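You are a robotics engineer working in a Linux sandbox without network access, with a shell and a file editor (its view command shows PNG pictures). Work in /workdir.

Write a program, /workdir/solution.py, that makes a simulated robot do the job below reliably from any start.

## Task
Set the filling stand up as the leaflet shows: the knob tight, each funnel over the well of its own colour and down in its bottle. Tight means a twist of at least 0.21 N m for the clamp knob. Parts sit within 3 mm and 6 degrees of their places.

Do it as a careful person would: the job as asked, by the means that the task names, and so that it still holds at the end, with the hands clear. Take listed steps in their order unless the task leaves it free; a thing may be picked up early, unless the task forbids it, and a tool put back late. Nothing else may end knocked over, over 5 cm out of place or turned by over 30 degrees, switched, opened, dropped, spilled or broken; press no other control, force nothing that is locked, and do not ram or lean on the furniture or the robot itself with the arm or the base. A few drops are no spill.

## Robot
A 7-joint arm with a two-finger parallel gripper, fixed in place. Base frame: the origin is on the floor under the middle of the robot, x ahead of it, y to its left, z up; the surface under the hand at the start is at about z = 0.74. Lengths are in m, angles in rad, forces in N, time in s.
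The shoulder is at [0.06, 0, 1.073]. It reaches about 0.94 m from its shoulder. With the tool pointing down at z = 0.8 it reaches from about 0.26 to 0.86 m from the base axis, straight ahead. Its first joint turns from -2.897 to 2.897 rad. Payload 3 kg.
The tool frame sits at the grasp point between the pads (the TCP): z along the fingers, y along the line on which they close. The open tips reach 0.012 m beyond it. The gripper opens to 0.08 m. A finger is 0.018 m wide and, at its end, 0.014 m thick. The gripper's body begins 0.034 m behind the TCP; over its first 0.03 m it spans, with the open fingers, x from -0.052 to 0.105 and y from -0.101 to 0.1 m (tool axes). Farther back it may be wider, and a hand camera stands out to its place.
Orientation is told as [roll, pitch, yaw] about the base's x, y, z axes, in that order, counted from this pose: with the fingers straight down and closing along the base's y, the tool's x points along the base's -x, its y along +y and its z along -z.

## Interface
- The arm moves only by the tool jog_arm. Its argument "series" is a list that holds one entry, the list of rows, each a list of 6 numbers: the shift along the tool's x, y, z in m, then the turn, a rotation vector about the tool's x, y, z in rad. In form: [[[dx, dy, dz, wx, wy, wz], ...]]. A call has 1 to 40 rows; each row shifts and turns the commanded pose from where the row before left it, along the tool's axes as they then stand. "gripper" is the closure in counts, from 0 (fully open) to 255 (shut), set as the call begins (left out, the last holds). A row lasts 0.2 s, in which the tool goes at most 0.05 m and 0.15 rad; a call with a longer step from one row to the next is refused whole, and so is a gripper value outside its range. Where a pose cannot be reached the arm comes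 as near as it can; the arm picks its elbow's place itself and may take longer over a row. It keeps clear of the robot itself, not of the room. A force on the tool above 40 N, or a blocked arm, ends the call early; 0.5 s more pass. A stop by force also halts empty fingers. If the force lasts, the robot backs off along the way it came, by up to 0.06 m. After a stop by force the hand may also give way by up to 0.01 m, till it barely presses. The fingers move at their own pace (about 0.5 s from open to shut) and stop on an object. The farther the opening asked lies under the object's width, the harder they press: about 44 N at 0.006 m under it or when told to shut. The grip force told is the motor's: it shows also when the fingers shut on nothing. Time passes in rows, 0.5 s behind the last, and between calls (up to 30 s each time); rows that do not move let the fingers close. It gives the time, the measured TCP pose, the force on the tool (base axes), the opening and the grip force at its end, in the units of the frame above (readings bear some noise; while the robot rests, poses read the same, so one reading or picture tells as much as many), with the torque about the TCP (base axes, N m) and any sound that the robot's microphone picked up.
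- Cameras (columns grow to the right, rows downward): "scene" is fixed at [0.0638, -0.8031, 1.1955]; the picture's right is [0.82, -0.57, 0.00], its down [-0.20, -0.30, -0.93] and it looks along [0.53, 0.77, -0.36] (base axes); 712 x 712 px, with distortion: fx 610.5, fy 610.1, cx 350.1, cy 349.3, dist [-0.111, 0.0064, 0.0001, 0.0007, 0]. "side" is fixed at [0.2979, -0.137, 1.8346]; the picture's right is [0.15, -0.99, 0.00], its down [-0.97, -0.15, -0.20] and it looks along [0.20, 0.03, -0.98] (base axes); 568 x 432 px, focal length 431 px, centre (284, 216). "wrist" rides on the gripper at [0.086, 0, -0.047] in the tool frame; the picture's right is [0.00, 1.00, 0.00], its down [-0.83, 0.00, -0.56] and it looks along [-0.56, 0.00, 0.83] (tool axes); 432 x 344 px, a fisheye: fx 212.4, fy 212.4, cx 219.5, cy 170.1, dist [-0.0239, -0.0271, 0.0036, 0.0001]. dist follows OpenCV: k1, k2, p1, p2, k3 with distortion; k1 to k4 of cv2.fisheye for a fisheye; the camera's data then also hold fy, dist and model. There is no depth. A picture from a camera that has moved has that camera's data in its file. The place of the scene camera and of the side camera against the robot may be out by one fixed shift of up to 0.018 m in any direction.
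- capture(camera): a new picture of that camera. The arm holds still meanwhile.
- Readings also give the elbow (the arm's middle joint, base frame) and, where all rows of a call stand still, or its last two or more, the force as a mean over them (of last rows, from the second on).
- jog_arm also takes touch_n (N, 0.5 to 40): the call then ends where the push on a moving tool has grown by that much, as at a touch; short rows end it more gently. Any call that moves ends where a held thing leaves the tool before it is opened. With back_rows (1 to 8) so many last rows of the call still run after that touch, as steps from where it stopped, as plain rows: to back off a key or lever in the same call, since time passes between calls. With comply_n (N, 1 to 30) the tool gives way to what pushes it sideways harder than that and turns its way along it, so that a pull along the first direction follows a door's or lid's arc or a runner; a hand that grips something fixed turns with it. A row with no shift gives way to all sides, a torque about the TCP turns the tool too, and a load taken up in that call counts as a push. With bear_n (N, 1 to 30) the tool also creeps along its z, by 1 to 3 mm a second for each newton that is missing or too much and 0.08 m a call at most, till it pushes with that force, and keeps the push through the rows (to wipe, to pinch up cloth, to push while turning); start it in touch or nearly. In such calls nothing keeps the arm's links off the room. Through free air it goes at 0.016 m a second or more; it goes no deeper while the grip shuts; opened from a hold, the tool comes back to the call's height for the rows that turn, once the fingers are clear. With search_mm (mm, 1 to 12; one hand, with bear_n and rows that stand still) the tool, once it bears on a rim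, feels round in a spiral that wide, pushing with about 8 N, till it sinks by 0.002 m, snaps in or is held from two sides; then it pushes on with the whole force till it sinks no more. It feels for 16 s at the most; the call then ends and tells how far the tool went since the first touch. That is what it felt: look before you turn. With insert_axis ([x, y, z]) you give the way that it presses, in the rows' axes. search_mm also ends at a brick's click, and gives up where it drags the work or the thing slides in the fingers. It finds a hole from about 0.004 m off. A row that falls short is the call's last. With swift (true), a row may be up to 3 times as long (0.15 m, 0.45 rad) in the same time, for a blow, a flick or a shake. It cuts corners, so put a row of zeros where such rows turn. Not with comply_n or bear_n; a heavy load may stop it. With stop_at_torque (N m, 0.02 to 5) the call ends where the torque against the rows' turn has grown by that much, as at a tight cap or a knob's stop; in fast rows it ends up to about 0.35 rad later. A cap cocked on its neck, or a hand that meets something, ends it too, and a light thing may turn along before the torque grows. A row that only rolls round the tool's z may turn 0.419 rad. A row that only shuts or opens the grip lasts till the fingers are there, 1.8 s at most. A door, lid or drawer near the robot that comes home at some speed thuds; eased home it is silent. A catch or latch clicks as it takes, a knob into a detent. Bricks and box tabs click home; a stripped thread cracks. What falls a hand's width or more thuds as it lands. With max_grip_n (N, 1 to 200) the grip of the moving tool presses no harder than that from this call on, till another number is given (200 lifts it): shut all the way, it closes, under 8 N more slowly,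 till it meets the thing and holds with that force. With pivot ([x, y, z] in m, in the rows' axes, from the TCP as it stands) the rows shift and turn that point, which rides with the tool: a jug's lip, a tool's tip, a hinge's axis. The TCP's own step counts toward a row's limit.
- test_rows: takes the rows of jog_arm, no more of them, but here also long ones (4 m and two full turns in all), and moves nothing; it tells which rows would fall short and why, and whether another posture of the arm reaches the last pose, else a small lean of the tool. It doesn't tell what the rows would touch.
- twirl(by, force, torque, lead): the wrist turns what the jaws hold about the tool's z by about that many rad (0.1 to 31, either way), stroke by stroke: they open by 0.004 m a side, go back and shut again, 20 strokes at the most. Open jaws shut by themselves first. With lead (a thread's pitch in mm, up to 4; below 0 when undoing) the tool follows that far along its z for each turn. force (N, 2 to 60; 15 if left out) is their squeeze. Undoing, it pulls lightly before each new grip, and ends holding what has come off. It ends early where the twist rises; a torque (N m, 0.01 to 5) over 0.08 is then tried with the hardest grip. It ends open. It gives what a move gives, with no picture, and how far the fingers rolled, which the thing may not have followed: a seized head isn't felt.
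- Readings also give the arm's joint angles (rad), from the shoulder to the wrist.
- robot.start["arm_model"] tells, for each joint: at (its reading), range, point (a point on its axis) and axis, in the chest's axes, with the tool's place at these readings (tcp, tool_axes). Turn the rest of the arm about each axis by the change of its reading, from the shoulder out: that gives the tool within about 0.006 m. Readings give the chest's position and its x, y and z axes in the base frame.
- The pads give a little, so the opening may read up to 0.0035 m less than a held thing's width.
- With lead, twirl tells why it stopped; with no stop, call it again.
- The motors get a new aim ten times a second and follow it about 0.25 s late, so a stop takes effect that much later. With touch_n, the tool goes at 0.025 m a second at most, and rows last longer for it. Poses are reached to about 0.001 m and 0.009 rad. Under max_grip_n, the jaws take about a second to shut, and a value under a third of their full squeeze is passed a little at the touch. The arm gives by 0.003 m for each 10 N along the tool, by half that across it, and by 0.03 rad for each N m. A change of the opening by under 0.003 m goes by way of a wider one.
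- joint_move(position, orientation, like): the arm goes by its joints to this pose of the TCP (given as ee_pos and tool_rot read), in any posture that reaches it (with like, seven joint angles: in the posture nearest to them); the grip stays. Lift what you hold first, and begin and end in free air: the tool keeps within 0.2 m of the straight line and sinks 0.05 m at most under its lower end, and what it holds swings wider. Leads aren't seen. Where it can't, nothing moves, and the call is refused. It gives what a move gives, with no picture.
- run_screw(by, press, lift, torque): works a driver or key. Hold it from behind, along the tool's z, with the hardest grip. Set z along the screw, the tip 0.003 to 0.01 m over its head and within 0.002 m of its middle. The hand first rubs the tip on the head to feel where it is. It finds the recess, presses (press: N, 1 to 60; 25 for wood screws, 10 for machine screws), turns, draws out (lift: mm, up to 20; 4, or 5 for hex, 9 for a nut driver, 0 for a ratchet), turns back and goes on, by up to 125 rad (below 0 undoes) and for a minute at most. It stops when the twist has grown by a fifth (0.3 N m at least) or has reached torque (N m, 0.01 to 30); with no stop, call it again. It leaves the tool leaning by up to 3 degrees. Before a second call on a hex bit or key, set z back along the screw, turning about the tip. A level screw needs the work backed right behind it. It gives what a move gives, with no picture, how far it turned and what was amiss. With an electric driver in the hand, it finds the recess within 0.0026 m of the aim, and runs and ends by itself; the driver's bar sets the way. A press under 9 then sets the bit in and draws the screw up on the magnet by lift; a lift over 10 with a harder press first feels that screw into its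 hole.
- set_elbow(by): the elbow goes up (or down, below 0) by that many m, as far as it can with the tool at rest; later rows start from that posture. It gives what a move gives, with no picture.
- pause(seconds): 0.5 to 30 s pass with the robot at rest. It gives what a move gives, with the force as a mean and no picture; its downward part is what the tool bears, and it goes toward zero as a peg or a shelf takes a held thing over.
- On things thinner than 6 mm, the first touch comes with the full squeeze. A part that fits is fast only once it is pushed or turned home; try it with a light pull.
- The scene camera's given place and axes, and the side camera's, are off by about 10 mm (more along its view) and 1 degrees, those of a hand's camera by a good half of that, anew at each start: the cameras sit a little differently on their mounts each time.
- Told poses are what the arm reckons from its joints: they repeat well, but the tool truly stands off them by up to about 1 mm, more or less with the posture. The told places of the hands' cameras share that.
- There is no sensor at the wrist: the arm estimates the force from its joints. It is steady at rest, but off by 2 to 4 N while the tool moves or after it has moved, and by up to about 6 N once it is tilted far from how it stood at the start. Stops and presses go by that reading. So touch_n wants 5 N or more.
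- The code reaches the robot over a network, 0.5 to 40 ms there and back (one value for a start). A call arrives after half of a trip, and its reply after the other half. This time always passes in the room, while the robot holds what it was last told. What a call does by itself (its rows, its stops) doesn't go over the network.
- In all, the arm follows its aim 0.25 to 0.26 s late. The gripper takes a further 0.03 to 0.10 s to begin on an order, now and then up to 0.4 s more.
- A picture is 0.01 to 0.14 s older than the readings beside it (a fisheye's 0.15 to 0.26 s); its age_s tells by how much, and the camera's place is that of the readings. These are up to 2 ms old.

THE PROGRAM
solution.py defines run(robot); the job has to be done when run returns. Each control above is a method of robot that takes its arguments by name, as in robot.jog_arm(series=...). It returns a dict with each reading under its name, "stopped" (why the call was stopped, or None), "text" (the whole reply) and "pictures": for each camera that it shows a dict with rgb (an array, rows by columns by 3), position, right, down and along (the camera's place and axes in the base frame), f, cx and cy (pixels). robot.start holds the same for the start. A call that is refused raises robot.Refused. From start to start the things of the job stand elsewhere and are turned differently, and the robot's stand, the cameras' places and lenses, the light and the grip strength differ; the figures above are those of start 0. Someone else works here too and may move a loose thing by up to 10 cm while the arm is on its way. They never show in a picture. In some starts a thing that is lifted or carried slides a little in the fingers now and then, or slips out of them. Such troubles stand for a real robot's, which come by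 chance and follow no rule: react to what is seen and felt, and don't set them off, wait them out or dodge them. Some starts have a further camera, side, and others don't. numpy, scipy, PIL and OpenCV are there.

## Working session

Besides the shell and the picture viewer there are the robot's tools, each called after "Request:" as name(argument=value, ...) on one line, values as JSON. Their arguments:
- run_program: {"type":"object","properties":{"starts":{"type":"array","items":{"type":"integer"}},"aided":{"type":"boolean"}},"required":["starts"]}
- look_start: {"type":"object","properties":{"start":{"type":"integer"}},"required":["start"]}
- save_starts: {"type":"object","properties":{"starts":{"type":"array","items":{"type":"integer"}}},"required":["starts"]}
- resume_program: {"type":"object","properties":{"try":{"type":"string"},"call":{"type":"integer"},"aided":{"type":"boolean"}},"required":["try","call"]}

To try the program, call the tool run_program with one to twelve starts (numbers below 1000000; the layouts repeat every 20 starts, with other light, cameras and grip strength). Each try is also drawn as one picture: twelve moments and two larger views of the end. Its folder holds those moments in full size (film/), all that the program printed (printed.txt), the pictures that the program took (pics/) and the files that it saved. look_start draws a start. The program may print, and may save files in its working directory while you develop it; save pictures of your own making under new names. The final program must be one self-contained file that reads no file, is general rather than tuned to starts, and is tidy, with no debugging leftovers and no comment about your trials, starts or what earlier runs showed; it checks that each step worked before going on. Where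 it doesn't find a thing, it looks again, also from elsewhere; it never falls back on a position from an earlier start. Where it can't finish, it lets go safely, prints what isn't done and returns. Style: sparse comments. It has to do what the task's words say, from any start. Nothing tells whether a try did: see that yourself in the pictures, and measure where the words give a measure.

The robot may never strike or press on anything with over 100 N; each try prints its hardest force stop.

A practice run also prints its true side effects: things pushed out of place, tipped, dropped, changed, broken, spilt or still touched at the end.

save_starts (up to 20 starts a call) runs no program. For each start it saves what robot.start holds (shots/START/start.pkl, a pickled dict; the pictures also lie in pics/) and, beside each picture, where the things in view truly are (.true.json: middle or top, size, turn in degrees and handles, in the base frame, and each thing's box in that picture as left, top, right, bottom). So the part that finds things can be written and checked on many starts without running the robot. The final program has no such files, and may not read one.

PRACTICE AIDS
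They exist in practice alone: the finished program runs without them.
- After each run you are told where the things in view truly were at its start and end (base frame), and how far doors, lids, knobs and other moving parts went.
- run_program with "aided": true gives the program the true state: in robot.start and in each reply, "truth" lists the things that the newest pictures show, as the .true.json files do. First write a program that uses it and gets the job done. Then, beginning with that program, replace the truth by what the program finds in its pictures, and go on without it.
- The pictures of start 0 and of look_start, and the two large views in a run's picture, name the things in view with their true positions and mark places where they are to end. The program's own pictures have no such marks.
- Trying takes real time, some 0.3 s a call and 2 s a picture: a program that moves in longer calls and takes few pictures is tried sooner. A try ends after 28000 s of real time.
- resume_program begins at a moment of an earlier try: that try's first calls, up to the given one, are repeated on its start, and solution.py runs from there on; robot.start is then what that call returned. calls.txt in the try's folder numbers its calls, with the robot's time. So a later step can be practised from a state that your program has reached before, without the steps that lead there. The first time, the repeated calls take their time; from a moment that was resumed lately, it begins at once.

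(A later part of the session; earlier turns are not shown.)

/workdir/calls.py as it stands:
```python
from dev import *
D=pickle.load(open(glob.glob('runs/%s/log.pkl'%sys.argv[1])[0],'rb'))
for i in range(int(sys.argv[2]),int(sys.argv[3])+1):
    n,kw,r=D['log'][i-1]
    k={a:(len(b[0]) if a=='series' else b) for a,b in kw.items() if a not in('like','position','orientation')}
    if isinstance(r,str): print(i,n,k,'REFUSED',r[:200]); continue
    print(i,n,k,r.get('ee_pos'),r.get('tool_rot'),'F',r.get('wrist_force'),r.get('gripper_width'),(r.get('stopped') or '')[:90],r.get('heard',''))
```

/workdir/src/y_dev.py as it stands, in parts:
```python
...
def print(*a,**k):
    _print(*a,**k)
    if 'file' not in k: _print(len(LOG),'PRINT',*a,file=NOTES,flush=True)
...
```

Request:
run_program(starts=[131,132,133,134,135,136,137,138,142,143,144,145])

```text
start 131: the program ran to its end; ended at 948 s after 507 calls; force stops 0; side effects: none; picture: runs/031_start131/film.png
truly, at the start (base frame, m): filling stand middle [0.597, -0.09, 0.845], turned 171.0 degrees; funnel bridge middle [0.54, 0.133, 0.765], turned -82.0 degrees; open bottle middle [0.602, 0.243, 0.825], turned 14.0 degrees; filling funnel middle [0.699, -0.527, 0.788], turned -25.0 degrees; strainer cup middle [0.67, -0.365, 0.764], turned -94.0 degrees; open bottle middle [0.733, -0.066, 0.764], turned 164.0 degrees; filling funnel middle [0.531, -0.22, 0.78], turned -83.0 degrees; strainer cup middle [0.454, -0.544, 0.756], turned -91.0 degrees; clamp knob middle [0.766, -0.097, 0.749], turned -144.0 degrees; parts board middle [0.658, -0.42, 0.772], turned -90.0 degrees
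truly, at the end (base frame, m): filling stand middle [0.597, -0.09, 0.845], turned 171.0 degrees; funnel bridge middle [0.596, -0.091, 0.932], turned 171.0 degrees; open bottle middle [0.666, -0.101, 0.83], turned 15.0 degrees; filling funnel middle [0.664, -0.102, 0.923], turned 6.0 degrees; strainer cup middle [0.664, -0.101, 0.961], turned -73.0 degrees; open bottle middle [0.53, -0.081, 0.83], turned -40.0 degrees; filling funnel middle [0.53, -0.08, 0.923], turned -73.0 degrees; strainer cup middle [0.53, -0.079, 0.961], turned -51.0 degrees; clamp knob middle [0.597, -0.09, 0.946], turned 162.0 degrees; parts board middle [0.614, 0.143, 0.751], turned -82.0 degrees; leaflet middle [0.913, -0.12, 0.873], turned -85.0 degrees
The knob is down and bears a twist of 0.45 N m.
The stand is set up.
cpu 75 calls 507 t 948

start 132: the program ran to its end; ended at 982 s after 530 calls; force stops 0; side effects: none; picture: runs/031_start132/film.png
truly, at the start (base frame, m): filling stand middle [0.592, -0.066, 0.845], turned 85.0 degrees; funnel bridge middle [0.528, 0.273, 0.765], turned -111.0 degrees; open bottle middle [0.798, 0.177, 0.764], turned -110.0 degrees; filling funnel middle [0.888, -0.337, 0.78], turned 95.0 degrees; strainer cup middle [0.457, -0.326, 0.756], turned -14.0 degrees; open bottle middle [0.455, 0.033, 0.817], turned 96.0 degrees; filling funnel middle [0.642, -0.3, 0.788], turned 101.0 degrees; strainer cup middle [0.542, -0.496, 0.756], turned 68.0 degrees; clamp knob middle [0.479, -0.108, 0.749], turned -129.0 degrees; parts board middle [0.598, 0.246, 0.751], turned -111.0 degrees
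truly, at the end (base frame, m): filling stand middle [0.592, -0.066, 0.845], turned 85.0 degrees; funnel bridge middle [0.591, -0.066, 0.932], turned -94.0 degrees; open bottle middle [0.586, -0.133, 0.83], turned 62.0 degrees; filling funnel middle [0.587, -0.134, 0.923], turned 154.0 degrees; strainer cup middle [0.587, -0.135, 0.961], turned 12.0 degrees; open bottle middle [0.597, 0.002, 0.83], turned 36.0 degrees; filling funnel middle [0.597, 0.002, 0.923], turned 131.0 degrees; strainer cup middle [0.596, 0.003, 0.961], turned 126.0 degrees; clamp knob middle [0.592, -0.066, 0.946], turned -180.0 degrees; parts board middle [0.598, 0.246, 0.751], turned -111.0 degrees; leaflet middle [0.923, -0.068, 0.873], turned -91.0 degrees; parts board middle [0.648, -0.304, 0.772], turned -91.0 degrees
The knob is down and bears a twist of 0.82 N m.
The stand is set up.
cpu 88 calls 530 t 982

start 133: the program ran to its end; ended at 991 s after 543 calls; force stops 0; side effects: none; picture: runs/031_start133/film.png
truly, at the start (base frame, m): filling stand middle [0.617, -0.002, 0.845], turned -7.0 degrees; funnel bridge middle [0.583, 0.22, 0.765], turned -90.0 degrees; open bottle middle [0.863, 0.302, 0.764], turned -82.0 degrees; filling funnel middle [0.852, -0.335, 0.78], turned -8.0 degrees; strainer cup middle [0.482, -0.344, 0.756], turned 54.0 degrees; open bottle middle [0.457, 0.229, 0.817], turned -171.0 degrees; filling funnel middle [0.647, -0.468, 0.78], turned 48.0 degrees; strainer cup middle [0.454, -0.246, 0.756], turned 44.0 degrees; clamp knob middle [0.717, -0.183, 0.749], turned -138.0 degrees
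truly, at the end (base frame, m): filling stand middle [0.617, -0.002, 0.845], turned -7.0 degrees; funnel bridge middle [0.617, -0.003, 0.932], turned 173.0 degrees; open bottle middle [0.55, 0.007, 0.83], turned 12.0 degrees; filling funnel middle [0.55, 0.005, 0.923], turned 84.0 degrees; strainer cup middle [0.549, 0.006, 0.961], turned 95.0 degrees; open bottle middle [0.685, -0.012, 0.83], turned -172.0 degrees; filling funnel middle [0.685, -0.011, 0.923], turned 87.0 degrees; strainer cup middle [0.686, -0.011, 0.961], turned 73.0 degrees; clamp knob middle [0.617, -0.002, 0.946], turned -139.0 degrees; leaflet middle [0.916, -0.068, 0.873], turned -94.0 degrees; parts board middle [0.658, 0.22, 0.751], turned -90.0 degrees
The knob is down and bears a twist of 0.46 N m.
The stand is set up.
cpu 87 calls 543 t 991

start 134: the program ran to its end; ended at 1066 s after 570 calls; force stops 0; side effects: none; picture: runs/031_start134/film.png
truly, at the start (base frame, m): filling stand middle [0.618, 0.269, 0.845], turned -36.0 degrees; funnel bridge middle [0.683, 0.52, 0.765], turned -90.0 degrees; open bottle middle [0.571, 0.549, 0.817], turned 156.0 degrees; filling funnel middle [0.906, -0.008, 0.78], turned -55.0 degrees; strainer cup middle [0.85, -0.115, 0.763], turned -28.0 degrees; open bottle middle [0.812, 0.358, 0.817], turned 30.0 degrees; filling funnel middle [0.818, 0.132, 0.763], turned -160.0 degrees; strainer cup middle [0.697, -0.029, 0.764], turned 149.0 degrees; clamp knob middle [0.732, -0.148, 0.749], turned -23.0 degrees
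truly, at the end (base frame, m): filling stand middle [0.618, 0.268, 0.845], turned -36.0 degrees; funnel bridge middle [0.618, 0.269, 0.932], turned -36.0 degrees; open bottle middle [0.561, 0.307, 0.83], turned 125.0 degrees; filling funnel middle [0.563, 0.31, 0.923], turned -64.0 degrees; strainer cup middle [0.564, 0.31, 0.961], turned 31.0 degrees; open bottle middle [0.673, 0.229, 0.83], turned -4.0 degrees; filling funnel middle [0.673, 0.23, 0.923], turned -76.0 degrees; strainer cup middle [0.674, 0.229, 0.961], turned 175.0 degrees; clamp knob middle [0.618, 0.268, 0.946], turned -33.0 degrees; leaflet middle [1.011, 0.264, 0.873], turned -85.0 degrees; parts board middle [0.75, -0.005, 0.772], turned -86.0 degrees
The knob is down and bears a twist of 0.81 N m.
Trying again: the funnel has slid to the edge of the pads
The stand is set up.
cpu 85 calls 570 t 1066

start 135: the program ran to its end; ended at 996 s after 544 calls; force stops 0; side effects: none; picture: runs/031_start135/film.png
truly, at the start (base frame, m): filling stand middle [0.658, -0.099, 0.845], turned -95.0 degrees; funnel bridge middle [0.564, 0.171, 0.765], turned -96.0 degrees; open bottle middle [0.833, 0.182, 0.817], turned -94.0 degrees; filling funnel middle [0.776, -0.523, 0.78], turned -38.0 degrees; strainer cup middle [0.485, -0.218, 0.756], turned 87.0 degrees; open bottle middle [0.694, 0.355, 0.764], turned -179.0 degrees; filling funnel middle [0.56, -0.533, 0.78], turned -133.0 degrees; strainer cup middle [0.616, -0.34, 0.764], turned -173.0 degrees; clamp knob middle [0.642, -0.248, 0.75], turned 132.0 degrees; parts board middle [0.639, 0.163, 0.751], turned -96.0 degrees; parts board middle [0.658, -0.37, 0.772], turned -90.0 degrees
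truly, at the end (base frame, m): filling stand middle [0.657, -0.099, 0.845], turned -95.0 degrees; funnel bridge middle [0.658, -0.1, 0.932], turned -96.0 degrees; open bottle middle [0.663, -0.031, 0.83], turned -148.0 degrees; filling funnel middle [0.665, -0.033, 0.923], turned -35.0 degrees; strainer cup middle [0.664, -0.032, 0.961], turned 114.0 degrees; open bottle middle [0.651, -0.165, 0.83], turned 165.0 degrees; filling funnel middle [0.651, -0.168, 0.923], turned -144.0 degrees; strainer cup middle [0.651, -0.168, 0.961], turned -159.0 degrees; clamp knob middle [0.657, -0.099, 0.946], turned 80.0 degrees; leaflet middle [0.899, -0.109, 0.873], turned -90.0 degrees; parts board middle [0.658, -0.37, 0.772], turned -90.0 degrees; parts board middle [0.639, 0.163, 0.751], turned -96.0 degrees
The knob is down and bears a twist of 0.61 N m.
The stand is set up.
cpu 85 calls 544 t 996

start 136: the program ran to its end; ended at 1007 s after 559 calls; force stops 0; side effects: none; picture: runs/031_start136/film.png
truly, at the start (base frame, m): filling stand middle [0.417, 0.296, 0.845], turned 41.0 degrees; funnel bridge middle [0.279, 0.571, 0.765], turned -55.0 degrees; open bottle middle [0.48, 0.776, 0.764], turned -58.0 degrees; filling funnel middle [0.85, 0.142, 0.788], turned 157.0 degrees; strainer cup middle [0.587, 0.391, 0.756], turned -144.0 degrees; open bottle middle [0.51, 0.485, 0.817], turned -146.0 degrees; filling funnel middle [0.568, 0.575, 0.78], turned 67.0 degrees; strainer cup middle [0.775, 0.07, 0.764], turned -91.0 degrees; clamp knob middle [0.685, 0.445, 0.749], turned -129.0 degrees
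truly, at the end (base frame, m): filling stand middle [0.417, 0.296, 0.845], turned 41.0 degrees; funnel bridge middle [0.417, 0.296, 0.932], turned -139.0 degrees; open bottle middle [0.467, 0.34, 0.83], turned 124.0 degrees; filling funnel middle [0.365, 0.251, 0.923], turned -44.0 degrees; strainer cup middle [0.469, 0.341, 0.961], turned -125.0 degrees; open bottle middle [0.365, 0.251, 0.83], turned -147.0 degrees; filling funnel middle [0.469, 0.34, 0.923], turned 67.0 degrees; strainer cup middle [0.367, 0.252, 0.961], turned -61.0 degrees; clamp knob middle [0.417, 0.296, 0.946], turned -169.0 degrees
Trying again: the part has slipped
The knob is down and bears a twist of 0.64 N m.
The stand is set up.
cpu 88 calls 559 t 1007

start 137: the program ran to its end; ended at 1264 s after 684 calls; force stops 0; side effects: none; picture: runs/031_start137/film.png
truly, at the start (base frame, m): filling stand middle [0.5, -0.015, 0.845], turned -5.0 degrees; funnel bridge middle [0.539, 0.227, 0.765], turned -76.0 degrees; open bottle middle [0.802, 0.3, 0.764], turned -82.0 degrees; filling funnel middle [0.49, -0.403, 0.78], turned -73.0 degrees; strainer cup middle [0.551, -0.232, 0.764], turned -80.0 degrees; open bottle middle [0.779, 0.082, 0.764], turned -167.0 degrees; filling funnel middle [0.674, -0.413, 0.788], turned -86.0 degrees; strainer cup middle [0.582, -0.446, 0.761], turned -108.0 degrees; clamp knob middle [0.602, -0.151, 0.749], turned -8.0 degrees
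truly, at the end (base frame, m): filling stand middle [0.5, -0.015, 0.845], turned -5.0 degrees; funnel bridge middle [0.5, -0.016, 0.932], turned 175.0 degrees; open bottle middle [0.567, -0.022, 0.83], turned 47.0 degrees; filling funnel middle [0.433, -0.01, 0.923], turned -34.0 degrees; strainer cup middle [0.433, -0.01, 0.961], turned -52.0 degrees; open bottle middle [0.433, -0.008, 0.83], turned 114.0 degrees; filling funnel middle [0.569, -0.022, 0.923], turned 1.0 degrees; strainer cup middle [0.569, -0.022, 0.961], turned -60.0 degrees; clamp knob middle [0.5, -0.015, 0.946], turned -12.0 degrees
Trying again: the part has slipped
Trying again: the part has slipped
The knob is down and bears a twist of 0.68 N m.
The stand is set up.
cpu 146 calls 684 t 1264

start 138: the program ran to its end; ended at 948 s after 538 calls; force stops 0; side effects: none; picture: runs/031_start138/film.png
truly, at the start (base frame, m): filling stand middle [0.588, 0.018, 0.845], turned 106.0 degrees; funnel bridge middle [0.583, 0.27, 0.765], turned -90.0 degrees; open bottle middle [0.494, 0.28, 0.817], turned 172.0 degrees; filling funnel middle [0.654, -0.175, 0.788], turned -95.0 degrees; strainer cup middle [0.558, -0.152, 0.763], turned 32.0 degrees; open bottle middle [0.723, -0.073, 0.817], turned -101.0 degrees; filling funnel middle [0.86, -0.322, 0.78], turned -123.0 degrees; strainer cup middle [0.426, -0.173, 0.756], turned 70.0 degrees; clamp knob middle [0.611, -0.237, 0.757], turned -6.0 degrees; parts board middle [0.658, -0.27, 0.772], turned -90.0 degrees
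truly, at the end (base frame, m): filling stand middle [0.588, 0.017, 0.845], turned 106.0 degrees; funnel bridge middle [0.589, 0.017, 0.932], turned -74.0 degrees; open bottle middle [0.571, 0.082, 0.83], turned 106.0 degrees; filling funnel middle [0.608, -0.049, 0.923], turned -76.0 degrees; strainer cup middle [0.607, -0.049, 0.961], turned 18.0 degrees; open bottle middle [0.607, -0.048, 0.83], turned -127.0 degrees; filling funnel middle [0.571, 0.082, 0.923], turned -64.0 degrees; strainer cup middle [0.57, 0.082, 0.961], turned 108.0 degrees; clamp knob middle [0.588, 0.017, 0.946], turned -14.0 degrees; parts board middle [0.658, 0.27, 0.751], turned -90.0 degrees
The knob is down and bears a twist of 0.59 N m.
Trying again: the part has slipped
The stand is set up.
cpu 71 calls 538 t 948

start 142: the program ran to its end; ended at 933 s after 528 calls; force stops 0; side effects: none; picture: runs/031_start142/film.png
truly, at the start (base frame, m): filling stand middle [0.565, 0.524, 0.845], turned -7.0 degrees; funnel bridge middle [0.327, 0.639, 0.765], turned -45.0 degrees; open bottle middle [0.229, 0.784, 0.817], turned -76.0 degrees; filling funnel middle [0.861, 0.245, 0.763], turned -150.0 degrees; strainer cup middle [0.497, 0.277, 0.756], turned -73.0 degrees; open bottle middle [0.45, 0.774, 0.825], turned 32.0 degrees; filling funnel middle [0.727, 0.361, 0.788], turned 73.0 degrees; strainer cup middle [0.695, 0.116, 0.756], turned 89.0 degrees; clamp knob middle [0.428, 0.372, 0.749], turned 176.0 degrees
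truly, at the end (base frame, m): filling stand middle [0.565, 0.524, 0.845], turned -7.0 degrees; funnel bridge middle [0.564, 0.524, 0.932], turned -7.0 degrees; open bottle middle [0.499, 0.532, 0.83], turned -146.0 degrees; filling funnel middle [0.496, 0.533, 0.923], turned -106.0 degrees; strainer cup middle [0.633, 0.516, 0.961], turned -80.0 degrees; open bottle middle [0.633, 0.514, 0.83], turned 103.0 degrees; filling funnel middle [0.633, 0.516, 0.923], turned 64.0 degrees; strainer cup middle [0.497, 0.533, 0.961], turned 129.0 degrees; clamp knob middle [0.565, 0.524, 0.946], turned 140.0 degrees; leaflet middle [0.732, 0.715, 0.873], turned -44.0 degrees; parts board middle [0.762, 0.31, 0.772], turned -45.0 degrees
The knob is down and bears a twist of 0.51 N m.
The stand is set up.
cpu 71 calls 528 t 933

start 143: the program ran to its end; ended at 936 s after 525 calls; force stops 0; side effects: none; picture: runs/031_start143/film.png
truly, at the start (base frame, m): filling stand middle [0.308, 0.553, 0.845], turned 137.0 degrees; funnel bridge middle [0.115, 0.78, 0.765], turned -45.0 degrees; open bottle middle [0.228, 0.776, 0.825], turned 25.0 degrees; filling funnel middle [0.547, 0.306, 0.788], turned -151.0 degrees; strainer cup middle [0.429, 0.621, 0.756], turned 49.0 degrees; open bottle middle [0.098, 0.487, 0.817], turned -179.0 degrees; filling funnel middle [0.694, 0.533, 0.78], turned -64.0 degrees; strainer cup middle [0.432, 0.32, 0.756], turned 75.0 degrees; clamp knob middle [0.595, 0.472, 0.757], turned 11.0 degrees
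truly, at the end (base frame, m): filling stand middle [0.308, 0.553, 0.845], turned 137.0 degrees; funnel bridge middle [0.309, 0.553, 0.932], turned -43.0 degrees; open bottle middle [0.257, 0.601, 0.83], turned 66.0 degrees; filling funnel middle [0.358, 0.507, 0.923], turned -131.0 degrees; strainer cup middle [0.259, 0.601, 0.961], turned 71.0 degrees; open bottle middle [0.359, 0.507, 0.83], turned 151.0 degrees; filling funnel middle [0.26, 0.6, 0.923], turned -122.0 degrees; strainer cup middle [0.358, 0.507, 0.961], turned 94.0 degrees; clamp knob middle [0.308, 0.553, 0.946], turned -4.0 degrees; parts board middle [0.168, 0.833, 0.751], turned -45.0 degrees; leaflet middle [0.55, 0.797, 0.873], turned -44.0 degrees
The knob is down and bears a twist of 0.63 N m.
The stand is set up.
cpu 76 calls 525 t 936

start 144: the program ran to its end; ended at 1048 s after 577 calls; force stops 0; side effects: none; picture: runs/031_start144/film.png
truly, at the start (base frame, m): filling stand middle [0.563, -0.163, 0.845], turned 159.0 degrees; funnel bridge middle [0.583, 0.12, 0.765], turned -90.0 degrees; open bottle middle [0.449, 0.158, 0.817], turned -54.0 degrees; filling funnel middle [0.719, -0.59, 0.78], turned -66.0 degrees; strainer cup middle [0.419, -0.407, 0.756], turned -43.0 degrees; open bottle middle [0.729, 0.119, 0.825], turned -179.0 degrees; filling funnel middle [0.63, -0.382, 0.788], turned 130.0 degrees; strainer cup middle [0.608, -0.508, 0.764], turned 169.0 degrees; clamp knob middle [0.732, -0.155, 0.749], turned 47.0 degrees; parts board middle [0.658, 0.12, 0.751], turned -90.0 degrees
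truly, at the end (base frame, m): filling stand middle [0.563, -0.165, 0.845], turned 158.0 degrees; funnel bridge middle [0.564, -0.164, 0.932], turned 158.0 degrees; open bottle middle [0.627, -0.19, 0.83], turned -52.0 degrees; filling funnel middle [0.628, -0.189, 0.923], turned -40.0 degrees; strainer cup middle [0.628, -0.19, 0.961], turned -12.0 degrees; open bottle middle [0.499, -0.138, 0.83], turned -168.0 degrees; filling funnel middle [0.501, -0.14, 0.923], turned 49.0 degrees; strainer cup middle [0.502, -0.14, 0.961], turned -168.0 degrees; clamp knob middle [0.563, -0.165, 0.946], turned 0.0 degrees; parts board middle [0.658, 0.12, 0.751], turned -90.0 degrees
The knob is down and bears a twist of 0.48 N m.
Trying again: the funnel seems to have moved
The stand is set up.
cpu 81 calls 577 t 1048

start 145: the program ran to its end; ended at 1219 s after 691 calls; force stops 0; side effects: none; picture: runs/031_start145/film.png
truly, at the start (base frame, m): filling stand middle [0.541, -0.012, 0.845], turned -15.0 degrees; funnel bridge middle [0.567, 0.254, 0.765], turned -98.0 degrees; open bottle middle [0.725, 0.066, 0.817], turned -170.0 degrees; filling funnel middle [0.836, -0.398, 0.78], turned 5.0 degrees; strainer cup middle [0.629, -0.513, 0.756], turned -6.0 degrees; open bottle middle [0.803, 0.314, 0.817], turned 122.0 degrees; filling funnel middle [0.607, -0.254, 0.788], turned 175.0 degrees; strainer cup middle [0.469, -0.167, 0.756], turned 74.0 degrees; clamp knob middle [0.584, -0.393, 0.757], turned 176.0 degrees; parts board middle [0.658, -0.32, 0.772], turned -90.0 degrees
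truly, at the end (base frame, m): filling stand middle [0.592, -0.073, 0.845], turned -16.0 degrees; funnel bridge middle [0.592, -0.073, 0.932], turned 164.0 degrees; open bottle middle [0.658, -0.092, 0.83], turned -159.0 degrees; filling funnel middle [0.526, -0.055, 0.923], turned -2.0 degrees; strainer cup middle [0.658, -0.092, 0.961], turned 25.0 degrees; open bottle middle [0.528, -0.055, 0.83], turned 92.0 degrees; filling funnel middle [0.658, -0.093, 0.923], turned -173.0 degrees; strainer cup middle [0.527, -0.055, 0.961], turned 144.0 degrees; clamp knob middle [0.592, -0.073, 0.946], turned 166.0 degrees; leaflet middle [0.918, -0.084, 0.873], turned -86.0 degrees; parts board middle [0.658, -0.32, 0.772], turned -90.0 degrees
The knob is down and bears a twist of 0.82 N m.
Trying again: the part has slipped
Trying again: the part has slipped
The stand is set up.
cpu 115 calls 691 t 1219
```

```bash
cd /workdir && cat nt.sh; grep -nE "PRINT|find again|stand|over bottle|recheck" runs/031_start145/notes.txt | cut -c1-170 | head -70; ls runs/031_start145; cat runs/031_start145/printed.txt | tail -20
```

```text
#!/bin/sh
# nt.sh run from to
awk -v a=${2:-0} -v b=${3:-99999} '$1>=a && $1<=b' runs/$1/notes.txt | grep -v "stand stand 0.[5-9]\|at grasp\|survey\|pool funnel\|mount\| width\|KEYS the tool" | sed 's/stopped in row \([0-9]*\): the force on the tool changed.*/touch \1/; s/err\[/[/g; s/, / /g' | cut -c1-${4:-150}
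1:46 mount [-2.15, 2.57, -6.37] stand 0.76 at[0.541, -0.012, 0.846] t0.0;
3:46 survey stand 0.76 at[0.541, -0.012, 0.846] t0.0; tube board 0.72 at[0.657, -0.321, 0.77] t0.0; bridge 0.87 at[0.567, 0.253, 0.766] t0.0; ring board 0.61 at[0.642, 0.
4:58 stand stand 0.06 at[0.539, -0.016, 0.846] t0.0; (3.6mm 1.4deg)
5:72 pool stand 0.74 at[0.592, -0.073, 0.846] t0.0; stand 0.74 at[0.592, -0.073, 0.846] t0.0; stand 0.00 at[0.633, -0.113, 0.845] t0.0;
6:72 find again stand 0.22 stand 0.74 at[0.592, -0.073, 0.846] t0.0;
7:83 stand stand 0.77 at[0.592, -0.073, 0.846] t0.0; (0.3mm 0.0deg)
8:83 mount [-2.03, 2.23, -6.47] stand 0.76 at[0.592, -0.073, 0.846] t0.0;
17:116 stand stand 0.79 at[0.592, -0.072, 0.845] t0.0; (0.7mm 0.0deg)
19:119 stand stand 0.79 at[0.593, -0.072, 0.845] t0.0; (0.4mm 0.1deg)
20:120 over bottle 0.40 at[0.527, -0.055, 0.857] t0.4; [-0.12, -0.5, 28.06]
22:133 stand stand 0.78 at[0.593, -0.073, 0.846] t0.0; (0.6mm 0.0deg)
25:144 stand stand 0.75 at[0.592, -0.073, 0.846] t0.0; (0.5mm 0.0deg)
35:166 stand stand 0.73 at[0.592, -0.073, 0.846] t0.0; (0.6mm 0.2deg)
37:169 stand stand 0.70 at[0.592, -0.073, 0.846] t0.0; (0.1mm 0.0deg)
38:170 over bottle 0.30 at[0.658, -0.091, 0.857] t0.4; [0.69, -0.13, 27.89]
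40:183 stand stand 0.71 at[0.592, -0.073, 0.846] t0.0; (0.5mm 0.2deg)
43:194 stand stand 0.58 at[0.593, -0.074, 0.846] t0.0; (1.0mm 0.3deg)
54:222 stand stand 0.73 at[0.593, -0.073, 0.846] t0.0; (0.9mm 0.3deg)
57:229 stand stand 0.78 at[0.593, -0.073, 0.846] t0.0; (0.3mm 0.1deg)
60:244 stand stand 0.75 at[0.593, -0.074, 0.846] t0.0; (0.9mm 0.1deg)
71:276 stand stand 0.66 at[0.593, -0.074, 0.846] t0.0; (0.2mm 0.0deg)
73:279 stand stand 0.65 at[0.593, -0.074, 0.846] t0.0; (0.3mm 0.1deg)
78:295 stand stand 0.73 at[0.592, -0.074, 0.846] t0.0; (0.6mm 0.1deg)
98:340 stand stand 0.74 at[0.592, -0.073, 0.846] t0.0; (0.5mm 0.2deg)
100:340 PRINT The knob is down and bears a twist of 0.82 N m.
101:352 stand stand 0.68 at[0.592, -0.073, 0.846] t0.0; (0.4mm 0.1deg)
110:372 stand stand 0.71 at[0.592, -0.074, 0.846] t0.0; (0.6mm 0.1deg)
112:375 stand stand 0.73 at[0.592, -0.073, 0.846] t0.0; (0.7mm 0.1deg)
115:389 stand stand 0.72 at[0.593, -0.073, 0.846] t0.0; (0.5mm 0.1deg)
126:420 stand stand 0.71 at[0.592, -0.073, 0.846] t0.0; (0.2mm 0.1deg)
128:423 stand stand 0.71 at[0.592, -0.072, 0.846] t0.0; (0.7mm 0.0deg)
131:437 stand stand 0.73 at[0.592, -0.073, 0.846] t0.0; (1.0mm 0.0deg)
134:450 stand stand 0.71 at[0.592, -0.073, 0.846] t0.0; (0.4mm 0.2deg)
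141:467 PRINT Trying again: the part has slipped
142:480 stand stand 0.73 at[0.592, -0.073, 0.846] t0.0; (0.4mm 0.0deg)
145:494 find again cup 0.22 cup 0.64 at[0.401, -0.082, 0.753] t6.5;
146:508 stand stand 0.74 at[0.592, -0.073, 0.846] t0.0; (0.2mm 0.3deg)
159:566 find again cup 0.22 cup 0.72 at[0.426, 0.397, 0.756] t2.5;
166:590 PRINT Trying again: the part has slipped
175:625 stand stand 0.70 at[0.593, -0.074, 0.846] t0.0; (1.0mm 0.1deg)
177:628 stand stand 0.73 at[0.593, -0.074, 0.846] t0.0; (0.2mm 0.1deg)
180:642 stand stand 0.71 at[0.592, -0.073, 0.846] t0.0; (0.5mm 0.0deg)
191:674 stand stand 0.71 at[0.592, -0.073, 0.846] t0.0; (0.3mm 0.1deg)
193:677 stand stand 0.70 at[0.592, -0.072, 0.845] t0.0; (0.9mm 0.1deg)
196:691 stand stand 0.72 at[0.593, -0.073, 0.846] t0.0; (1.3mm 0.3deg)
199:691 PRINT The stand is set up.
200:691 PRINT cpu 115 calls 691 t 1219
calls.txt
film
film.png
log.pkl
notes.txt
pics
printed.txt
solution.py
The knob is down and bears a twist of 0.82 N m.
Trying again: the part has slipped
Trying again: the part has slipped
The stand is set up.
cpu 115 calls 691 t 1219
```

View /workdir/runs/031_start145/film.png

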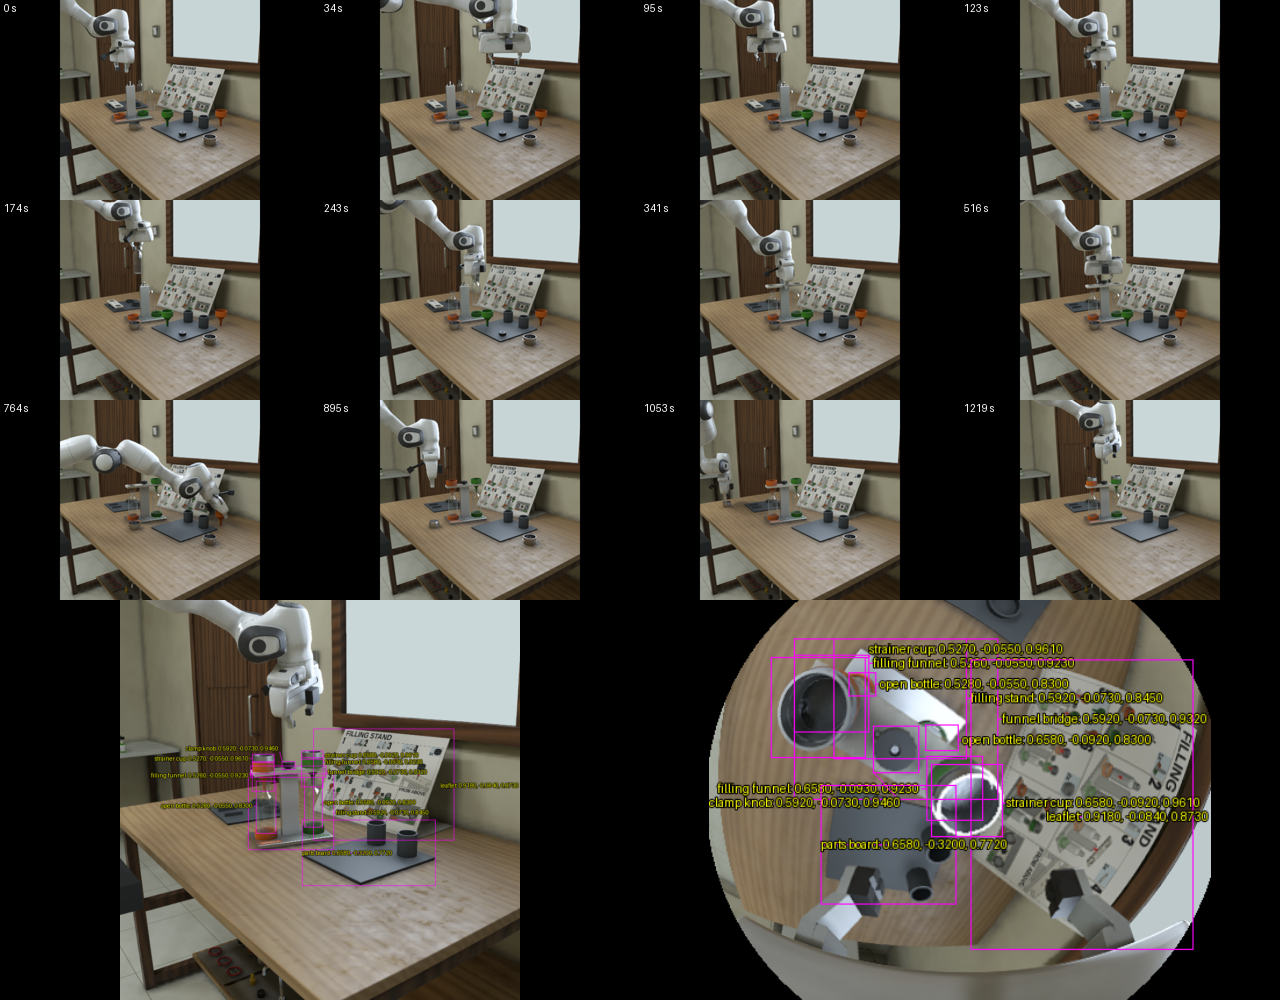

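```bash
cd /workdir && ./nt.sh 031_start145 450 640 170; for s in 134 136 137 138 144; do echo == $s; grep -nE "PRINT|find again|over bottle.*[0-9]$|recheck" runs/031_start$s/notes.txt | cut -c1-150; done; ls runs/031_start145/film
```

```text
450 confirm cup 0.82 at[0.47 -0.167 0.757] t0.0; (1.9mm 2.4deg)
450 plan 0.3497 0.066 3.495 [-0.3 -0.82 34.14]
457 approach cup 0.82 at[0.47 -0.167 0.757] t0.0; 0.7949 0.9935 (0.1mm 0.0deg)
460 approach cup 0.81 at[0.47 -0.167 0.757] t0.0; 0.686 0.9935 (0.1mm 0.0deg)
467 PRINT Trying again: the part has slipped
480 confirm cup 0.12 at[0.505 -0.117 0.76] t161.3; (72.0mm 170.3deg)
494 pool cup 0.64 at[0.401 -0.082 0.753] t6.5; cup 0.11 at[0.642 -0.03 0.763] t4.4; cup 0.08 at[0.648 -0.18 0.756] t6.1; cup 0.06 at[0.505 -0.088 0.757] t4.8;
494 find again cup 0.22 cup 0.64 at[0.401 -0.082 0.753] t6.5;
508 confirm cup 0.74 at[0.401 -0.081 0.757] t179.4; (37.2mm 174.1deg)
508 plan 2.931 None 59.67 [0.0 0.0 2.8]
515 approach cup 0.76 at[0.401 -0.081 0.757] t179.4; 0.8135 0.8984 (0.2mm 0.0deg)
518 approach cup 0.73 at[0.401 -0.081 0.757] t179.4; 0.6872 0.9909 (0.1mm 0.0deg)
526 held cup 0.6531 0.737 0.08394 [-3.98 -0.08 1.99] (4.4mm 0.5deg)
530 held cup 0.7102 0.8086 0.08543 [-2.1 -0.62 0.78] (2.3mm 1.8deg)
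538 held cup 0.7173 0.757 0.0397 [-1.1 -0.52 -0.44] (1.3mm 0.2deg)
540 put down cup 0.74 at[0.378 0.449 0.769] t104.5; touch 18
552 confirm cup 0.39 at[0.424 0.402 0.768] t146.3; (59.8mm 43.7deg)
566 pool cup 0.72 at[0.426 0.397 0.756] t2.5; cup 0.06 at[0.545 0.294 0.755] t3.1; cup 0.05 at[0.475 0.386 0.761] t1.0; cup 0.04 at[0.42 0.341 0.767] t5.8;
566 find again cup 0.22 cup 0.72 at[0.426 0.397 0.756] t2.5;
577 confirm cup 0.80 at[0.425 0.398 0.757] t0.0; (2.4mm 2.5deg)
577 plan 0.1198 0.066 0 [0.0 0.0 33.6]
581 approach cup 0.81 at[0.425 0.398 0.757] t0.0; 0.7896 0.9935 (0.0mm 0.0deg)
584 approach cup 0.83 at[0.425 0.397 0.757] t0.0; 0.7992 0.9936 (0.2mm 0.0deg)
590 PRINT Trying again: the part has slipped
603 confirm cup 0.77 at[0.434 0.403 0.757] t0.0; (10.6mm 0.0deg)
603 plan 0.1198 0.066 0 [0.0 0.0 33.6]
609 approach cup 0.79 at[0.434 0.403 0.757] t0.0; 0.784 0.9935 (0.1mm 0.0deg)
612 approach cup 0.80 at[0.434 0.403 0.757] t0.0; 0.7985 0.9936 (0.1mm 0.0deg)
620 held cup 0.7849 0.8099 0.02499 [-1.37 -0.69 1.45] (2.2mm 0.4deg)
625 held cup 0.6447 0.6778 0.03311 [-1.17 -0.5 1.14] (1.8mm 0.6deg)
628 held cup 0.6453 0.6574 0.01214 [-0.79 -0.41 0.89] (1.3mm 0.3deg)
629 over cup 0.77 at[0.527 -0.056 0.994] t0.5; [0.09 -0.28 31.73]
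630 down -0.0004665 [1.1 -0.9 1.1] touch 19
== 134
8:66 recheck bottle 0.2734
116:330 PRINT The knob is down and bears a twist of 0.81 N m.
126:362 PRINT Trying again: the funnel has slid to the edge of the pads
196:570 PRINT The stand is set up.
197:570 PRINT cpu 85 calls 570 t 1066
== 136
14:90 PRINT Trying again: the part has slipped
18:114 find again bottle 0.22 bottle 0.62 at[0.63, 0.005, 0.762] t90.1;
34:169 recheck bottle 0.2743
101:359 PRINT The knob is down and bears a twist of 0.64 N m.
167:559 PRINT The stand is set up.
168:559 PRINT cpu 88 calls 559 t 1007
== 137
6:68 recheck bottle 0.2629
14:85 PRINT Trying again: the part has slipped
15:99 recheck bottle 0.1748
19:114 find again bottle 0.22 bottle 0.65 at[0.738, 0.492, 0.765] t89.7;
35:175 PRINT Trying again: the part has slipped
39:203 find again bottle 0.22 bottle 0.75 at[0.375, 0.493, 0.765] t89.6;
98:381 recheck knob 0.3677
139:484 PRINT The knob is down and bears a twist of 0.68 N m.
205:684 PRINT The stand is set up.
206:684 PRINT cpu 146 calls 684 t 1264
== 138
100:310 PRINT The knob is down and bears a twist of 0.59 N m.
108:336 PRINT Trying again: the part has slipped
176:538 PRINT The stand is set up.
177:538 PRINT cpu 71 calls 538 t 948
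== 144
46:191 recheck knob 0.3841
95:332 PRINT The knob is down and bears a twist of 0.48 N m.
102:352 PRINT Trying again: the funnel seems to have moved
108:380 find again funnel 0.22 funnel 0.56 at[0.628, -0.434, 0.767] t66.2;
174:577 PRINT The stand is set up.
175:577 PRINT cpu 81 calls 577 t 1048
00_0s.png
01_34s.png
02_95s.png
03_123s.png
04_174s.png
05_243s.png
06_341s.png
07_516s.png
08_764s.png
09_895s.png
10_1053s.png
11_1219s.png
```

```bash
cd /workdir && python3 calls.py 031_start145 459 468; python3 calls.py 031_start145 583 591; python3 calls.py 031_start137 76 86;  python3 calls.py 031_start137 164 176; python3 calls.py 031_start136 78 91; python3 calls.py 031_start138 326 337
```

```text
459 pause {'seconds': 0.5} [0.4699, -0.1662, 0.8142] [0.0, 0.059, 1.213] F [-0.2, -1.4, 1.3] 0.0765  
460 capture {'camera': 'wrist'} None None F None None  
461 jog_arm {'series': 10, 'touch_n': 9} [0.4697, -0.1682, 0.7741] [0.003, 0.068, 1.22] F [0.8, -1.5, 1.4] 0.0765  
462 jog_arm {'series': 1, 'gripper': 255, 'max_grip_n': 6} [0.4696, -0.1682, 0.7741] [0.003, 0.068, 1.22] F [0.6, -1.5, 1.5] 0.0528  
463 jog_arm {'series': 1, 'gripper': 255, 'max_grip_n': 6} [0.4696, -0.1682, 0.7741] [0.003, 0.068, 1.22] F [0.6, -1.4, 1.2] 0.0528  
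464 jog_arm {'series': 1, 'gripper': 255, 'max_grip_n': 30} [0.4696, -0.1682, 0.774] [0.003, 0.068, 1.22] F [0.4, -1.2, 1.1] 0.0522  
465 jog_arm {'series': 6, 'touch_n': 12} [0.4681, -0.1673, 0.7944] [0.0, 0.059, 1.22] F [-0.6, -0.1, -0.2] 0.0522  
466 jog_arm {'series': 16, 'touch_n': 20} [0.4703, -0.1642, 0.8745] [-0.002, 0.059, 1.218] F [-0.1, -0.6, 0.8] 0.0105 stopped in row 16: the held thing left the tool; the commanded pose is now the measured on 
467 pause {'seconds': 1} [0.4702, -0.1643, 0.8745] [0.0, 0.059, 1.218] F [-0.6, -0.4, 0.8] 0.0  
468 jog_arm {'series': 1, 'gripper': 10} [0.4702, -0.1643, 0.8745] [0.0, 0.059, 1.218] F [-0.6, -0.1, 0.7] 0.0771  
583 pause {'seconds': 0.5} [0.4246, 0.3982, 0.8147] [-0.002, 0.0, -0.481] F [-0.7, -1.1, 0.2] 0.0765  
584 capture {'camera': 'wrist'} None None F None None  
585 jog_arm {'series': 10, 'touch_n': 9} [0.4253, 0.3971, 0.7742] [0.007, -0.002, -0.481] F [-0.5, -0.8, 1.6] 0.0765  
586 jog_arm {'series': 1, 'gripper': 255, 'max_grip_n': 6} [0.4253, 0.3972, 0.7743] [0.007, -0.002, -0.48] F [0.0, -0.8, 1.2] 0.0537  
587 jog_arm {'series': 1, 'gripper': 255, 'max_grip_n': 6} [0.4253, 0.3972, 0.7743] [0.007, -0.002, -0.48] F [0.0, -0.9, 1.2] 0.0537  
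588 jog_arm {'series': 1, 'gripper': 255, 'max_grip_n': 30} [0.4253, 0.3972, 0.7743] [0.007, -0.002, -0.48] F [0.1, -0.9, 1.1] 0.0531  
589 jog_arm {'series': 5, 'touch_n': 12} [0.425, 0.397, 0.7935] [-0.002, 0.0, -0.48] F [0.4, -0.7, -0.2] 0.0177 stopped in row 5: the held thing left the tool; the commanded pose is now the measured one 
590 pause {'seconds': 1} [0.425, 0.397, 0.7935] [-0.002, 0.0, -0.48] F [0.2, -0.7, -0.3] 0.0  
591 jog_arm {'series': 1, 'gripper': 10} [0.425, 0.397, 0.7935] [-0.002, 0.0, -0.48] F [0.1, -0.2, 0.0] 0.0771  
76 jog_arm {'series': 10, 'touch_n': 9} [0.7937, 0.2979, 0.765] [0.004, -0.264, 0.145] F [-0.2, -0.8, 0.3] 0.0711  
77 jog_arm {'series': 1, 'gripper': 255, 'max_grip_n': 6} [0.7938, 0.298, 0.7648] [0.004, -0.264, 0.145] F [-0.5, -0.7, 0.2] 0.0479  
78 jog_arm {'series': 1, 'gripper': 255, 'max_grip_n': 6} [0.7938, 0.298, 0.7648] [0.004, -0.264, 0.145] F [-0.3, -0.7, 0.0] 0.0479  
79 jog_arm {'series': 1, 'gripper': 255, 'max_grip_n': 19} [0.7938, 0.2981, 0.7648] [0.004, -0.264, 0.145] F [-0.4, -0.7, 0.1] 0.0462  
80 jog_arm {'series': 6, 'touch_n': 12} [0.794, 0.298, 0.7854] [0.004, -0.264, 0.145] F [-1.1, -1.4, -1.4] 0.0462  
81 jog_arm {'series': 16, 'touch_n': 20} [0.7835, 0.2967, 0.8635] [-0.002, -0.253, 0.145] F [-0.9, -1.0, -0.4] 0.0462  
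82 pause {'seconds': 0.5} [0.7835, 0.2967, 0.8633] [-0.002, -0.253, 0.145] F [-0.9, -0.9, -0.3] 0.0462  
83 capture {'camera': 'wrist'} None None F None None  
84 joint_move {} [0.6575, 0.3859, 0.8614] [0.007, -0.111, 1.283] F [-0.9, -1.2, 0.9] 0.0156 the held thing left the tool; the commanded pose is now the measured one 
85 pause {'seconds': 1} [0.6584, 0.3844, 0.8606] [0.007, -0.112, 1.278] F [-0.9, -1.4, 1.1] 0.0  
86 jog_arm {'series': 1, 'gripper': 28} [0.6584, 0.3844, 0.8606] [0.007, -0.112, 1.278] F [-0.9, -1.5, 1.1] 0.0717  
164 pause {'seconds': 0.5} [0.28, 0.4302, 0.8586] [0.003, 0.785, -2.979] F [-0.7, -0.5, 0.2] 0.0479  
165 capture {'camera': 'wrist'} None None F None None  
166 jog_arm {'series': 12, 'touch_n': 9} [0.3023, 0.4335, 0.803] [0.003, 0.785, -2.979] F [-0.7, -0.9, 0.7] 0.0479  
167 pause {'seconds': 0.5} [0.3022, 0.4335, 0.8032] [0.003, 0.783, -2.979] F [-0.6, -0.8, 0.5] 0.0479  
168 capture {'camera': 'wrist'} None None F None None  
169 jog_arm {'series': 10, 'touch_n': 9} [0.311, 0.4357, 0.7651] [-0.002, 0.777, -2.984] F [-1.9, -0.8, 1.0] 0.0479  
170 jog_arm {'series': 1, 'gripper': 255, 'max_grip_n': 6} [0.311, 0.4356, 0.7651] [-0.002, 0.777, -2.982] F [-1.7, -0.8, 1.1] 0.0255  
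171 jog_arm {'series': 1, 'gripper': 255, 'max_grip_n': 6} [0.311, 0.4356, 0.7651] [-0.002, 0.777, -2.982] F [-1.9, -0.8, 1.0] 0.0255  
172 jog_arm {'series': 1, 'gripper': 255, 'max_grip_n': 19} [0.311, 0.4357, 0.7651] [-0.002, 0.777, -2.982] F [-1.8, -0.9, 1.1] 0.0248  
173 jog_arm {'series': 5, 'touch_n': 12} [0.3096, 0.4345, 0.7848] [-0.002, 0.777, -2.984] F [-1.9, 0.1, -0.8] 0.0248  
174 jog_arm {'series': 18, 'touch_n': 20} [0.2946, 0.4319, 0.8212] [0.001, 0.783, -2.977] F [-0.5, 0.0, 0.5] 0.0 stopped in row 11: the held thing left the tool; the commanded pose is now the measured on 
175 pause {'seconds': 1} [0.2946, 0.4319, 0.821] [0.003, 0.783, -2.977] F [-0.5, 0.3, 0.1] 0.0  
176 jog_arm {'series': 1, 'gripper': 102} [0.2946, 0.4319, 0.821] [0.003, 0.783, -2.977] F [-0.5, 0.2, -0.1] 0.0483  
78 jog_arm {'series': 10, 'touch_n': 9} [0.4349, 0.7478, 0.7659] [0.004, 0.515, -2.585] F [0.0, 2.1, 0.5] 0.0711  
79 jog_arm {'series': 1, 'gripper': 255, 'max_grip_n': 6} [0.4349, 0.7478, 0.7659] [0.004, 0.515, -2.583] F [0.3, 2.3, 1.2] 0.0468  
80 jog_arm {'series': 1, 'gripper': 255, 'max_grip_n': 6} [0.4349, 0.7478, 0.7659] [0.004, 0.515, -2.583] F [0.2, 2.4, 1.4] 0.0468  
81 jog_arm {'series': 1, 'gripper': 255, 'max_grip_n': 19} [0.4349, 0.7478, 0.7659] [0.004, 0.515, -2.583] F [0.1, 2.0, 1.6] 0.0456  
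82 jog_arm {'series': 5, 'touch_n': 12} [0.4354, 0.7479, 0.7843] [0.002, 0.508, -2.585] F [-0.3, 2.0, -1.0] 0.0456  
83 jog_arm {'series': 18, 'touch_n': 20} [0.4174, 0.7372, 0.8638] [0.002, 0.506, -2.585] F [-0.3, 1.2, 0.8] 0.0456  
84 pause {'seconds': 0.5} [0.4175, 0.7372, 0.8638] [0.002, 0.508, -2.585] F [0.6, 1.5, 1.0] 0.0456  
85 capture {'camera': 'wrist'} None None F None None  
86 joint_move {} [0.4162, 0.7376, 1.0027] [0.002, 0.506, -2.585] F [-1.3, -0.3, 0.5] 0.0456  
87 joint_move {} [0.6485, 0.4457, 0.9344] [-0.178, -0.039, 1.934] F [-1.7, 2.1, -0.6] 0.0453  
88 joint_move {} [0.6891, 0.1389, 0.8897] [0.252, 0.007, 0.169] F [0.4, 1.9, -0.4] 0.0453  
89 joint_move {} [0.5985, -0.0966, 0.8646] [0.009, 0.528, -1.607] F [0.9, 1.7, 1.0] 0.0168 the held thing left the tool; the commanded pose is now the measured one thud
90 pause {'seconds': 1} [0.5985, -0.0966, 0.8647] [0.009, 0.528, -1.607] F [0.8, 1.8, 0.9] 0.0  
91 jog_arm {'series': 1, 'gripper': 28} [0.5985, -0.0966, 0.8647] [0.009, 0.528, -1.607] F [0.5, 1.9, 1.5] 0.0711  
326 capture {'camera': 'wrist'} None None F None None  
327 jog_arm {'series': 13, 'touch_n': 9} [0.6543, -0.1754, 0.8625] [-0.002, 0.003, 2.592] F [0.3, 0.9, 1.1] 0.08  
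328 pause {'seconds': 0.5} [0.6542, -0.1753, 0.8626] [-0.002, 0.003, 2.592] F [-1.0, 1.1, 0.4] 0.08  
329 capture {'camera': 'wrist'} None None F None None  
330 jog_arm {'series': 10, 'touch_n': 9} [0.6538, -0.1746, 0.8215] [-0.005, -0.002, 2.597] F [-0.5, 0.5, -2.4] 0.08  
331 jog_arm {'series': 1, 'gripper': 255, 'max_grip_n': 6} [0.6539, -0.1748, 0.8217] [-0.005, -0.002, 2.597] F [-0.7, 0.8, -0.7] 0.0573  
332 jog_arm {'series': 1, 'gripper': 255, 'max_grip_n': 6} [0.6539, -0.1748, 0.8217] [-0.005, -0.002, 2.597] F [-0.7, 0.8, -0.7] 0.0573  
333 jog_arm {'series': 1, 'gripper': 255, 'max_grip_n': 30} [0.6539, -0.1748, 0.8217] [-0.005, -0.002, 2.597] F [-0.5, 0.8, -0.9] 0.057  
334 jog_arm {'series': 6, 'touch_n': 12} [0.6535, -0.175, 0.8416] [0.002, -0.006, 2.597] F [1.1, 0.9, -2.4] 0.0575  
335 jog_arm {'series': 17, 'touch_n': 20} [0.6546, -0.1743, 0.848] [0.0, 0.005, 2.591] F [-1.1, 1.3, 0.5] 0.0057 stopped in row 4: the held thing left the tool; the commanded pose is now the measured one 
336 pause {'seconds': 1} [0.6544, -0.174, 0.8467] [0.0, 0.003, 2.591] F [0.4, 1.0, -1.1] 0.0  
337 jog_arm {'series': 1, 'gripper': 0} [0.6544, -0.174, 0.8467] [0.0, 0.003, 2.591] F [0.5, 1.0, -1.2] 0.0798  
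```

```bash
cd /workdir && cat > ends.py <<'E'
import sys,glob,cv2,numpy as np
runs=sorted(glob.glob('runs/%s_start*'%sys.argv[1])); tiles=[]
for r in runs:
    f=sorted(glob.glob(r+'/film/*.png'))[-1]; im=cv2.imread(f)
    hsv=cv2.cvtColor(im,cv2.COLOR_BGR2HSV)
    g=(hsv[...,0]>40)&(hsv[...,0]<80)&(hsv[...,1]>120)&(hsv[...,2]>40)
    o=(hsv[...,0]>3)&(hsv[...,0]<14)&(hsv[...,1]>190)&(hsv[...,2]>120)
    m=cv2.morphologyEx(g.astype(np.uint8),cv2.MORPH_OPEN,np.ones((5,5)))
    ys,xs=np.nonzero(m); cx,cy=(int(np.median(xs)),int((ys.min()+ys.max())/2)) if len(xs) else (356,356)
    h=int(0.17*im.shape[0]); x0=np.clip(cx-h,0,im.shape[1]-2*h); y0=np.clip(cy-h,0,im.shape[0]-2*h)
    t=cv2.resize(im[y0:y0+2*h,x0:x0+2*h],(380,380),interpolation=cv2.INTER_CUBIC)
    cv2.putText(t,r.split('start')[-1],(5,22),0,0.7,(0,255,255),2); tiles.append(t)
while len(tiles)%4: tiles.append(np.zeros_like(tiles[0]))
cv2.imwrite('v/ends.png',np.vstack([np.hstack(tiles[i:i+4]) for i in range(0,len(tiles),4)])); print(im.shape)
E
python3 ends.py 031
```

```text
(400, 640, 3)
```

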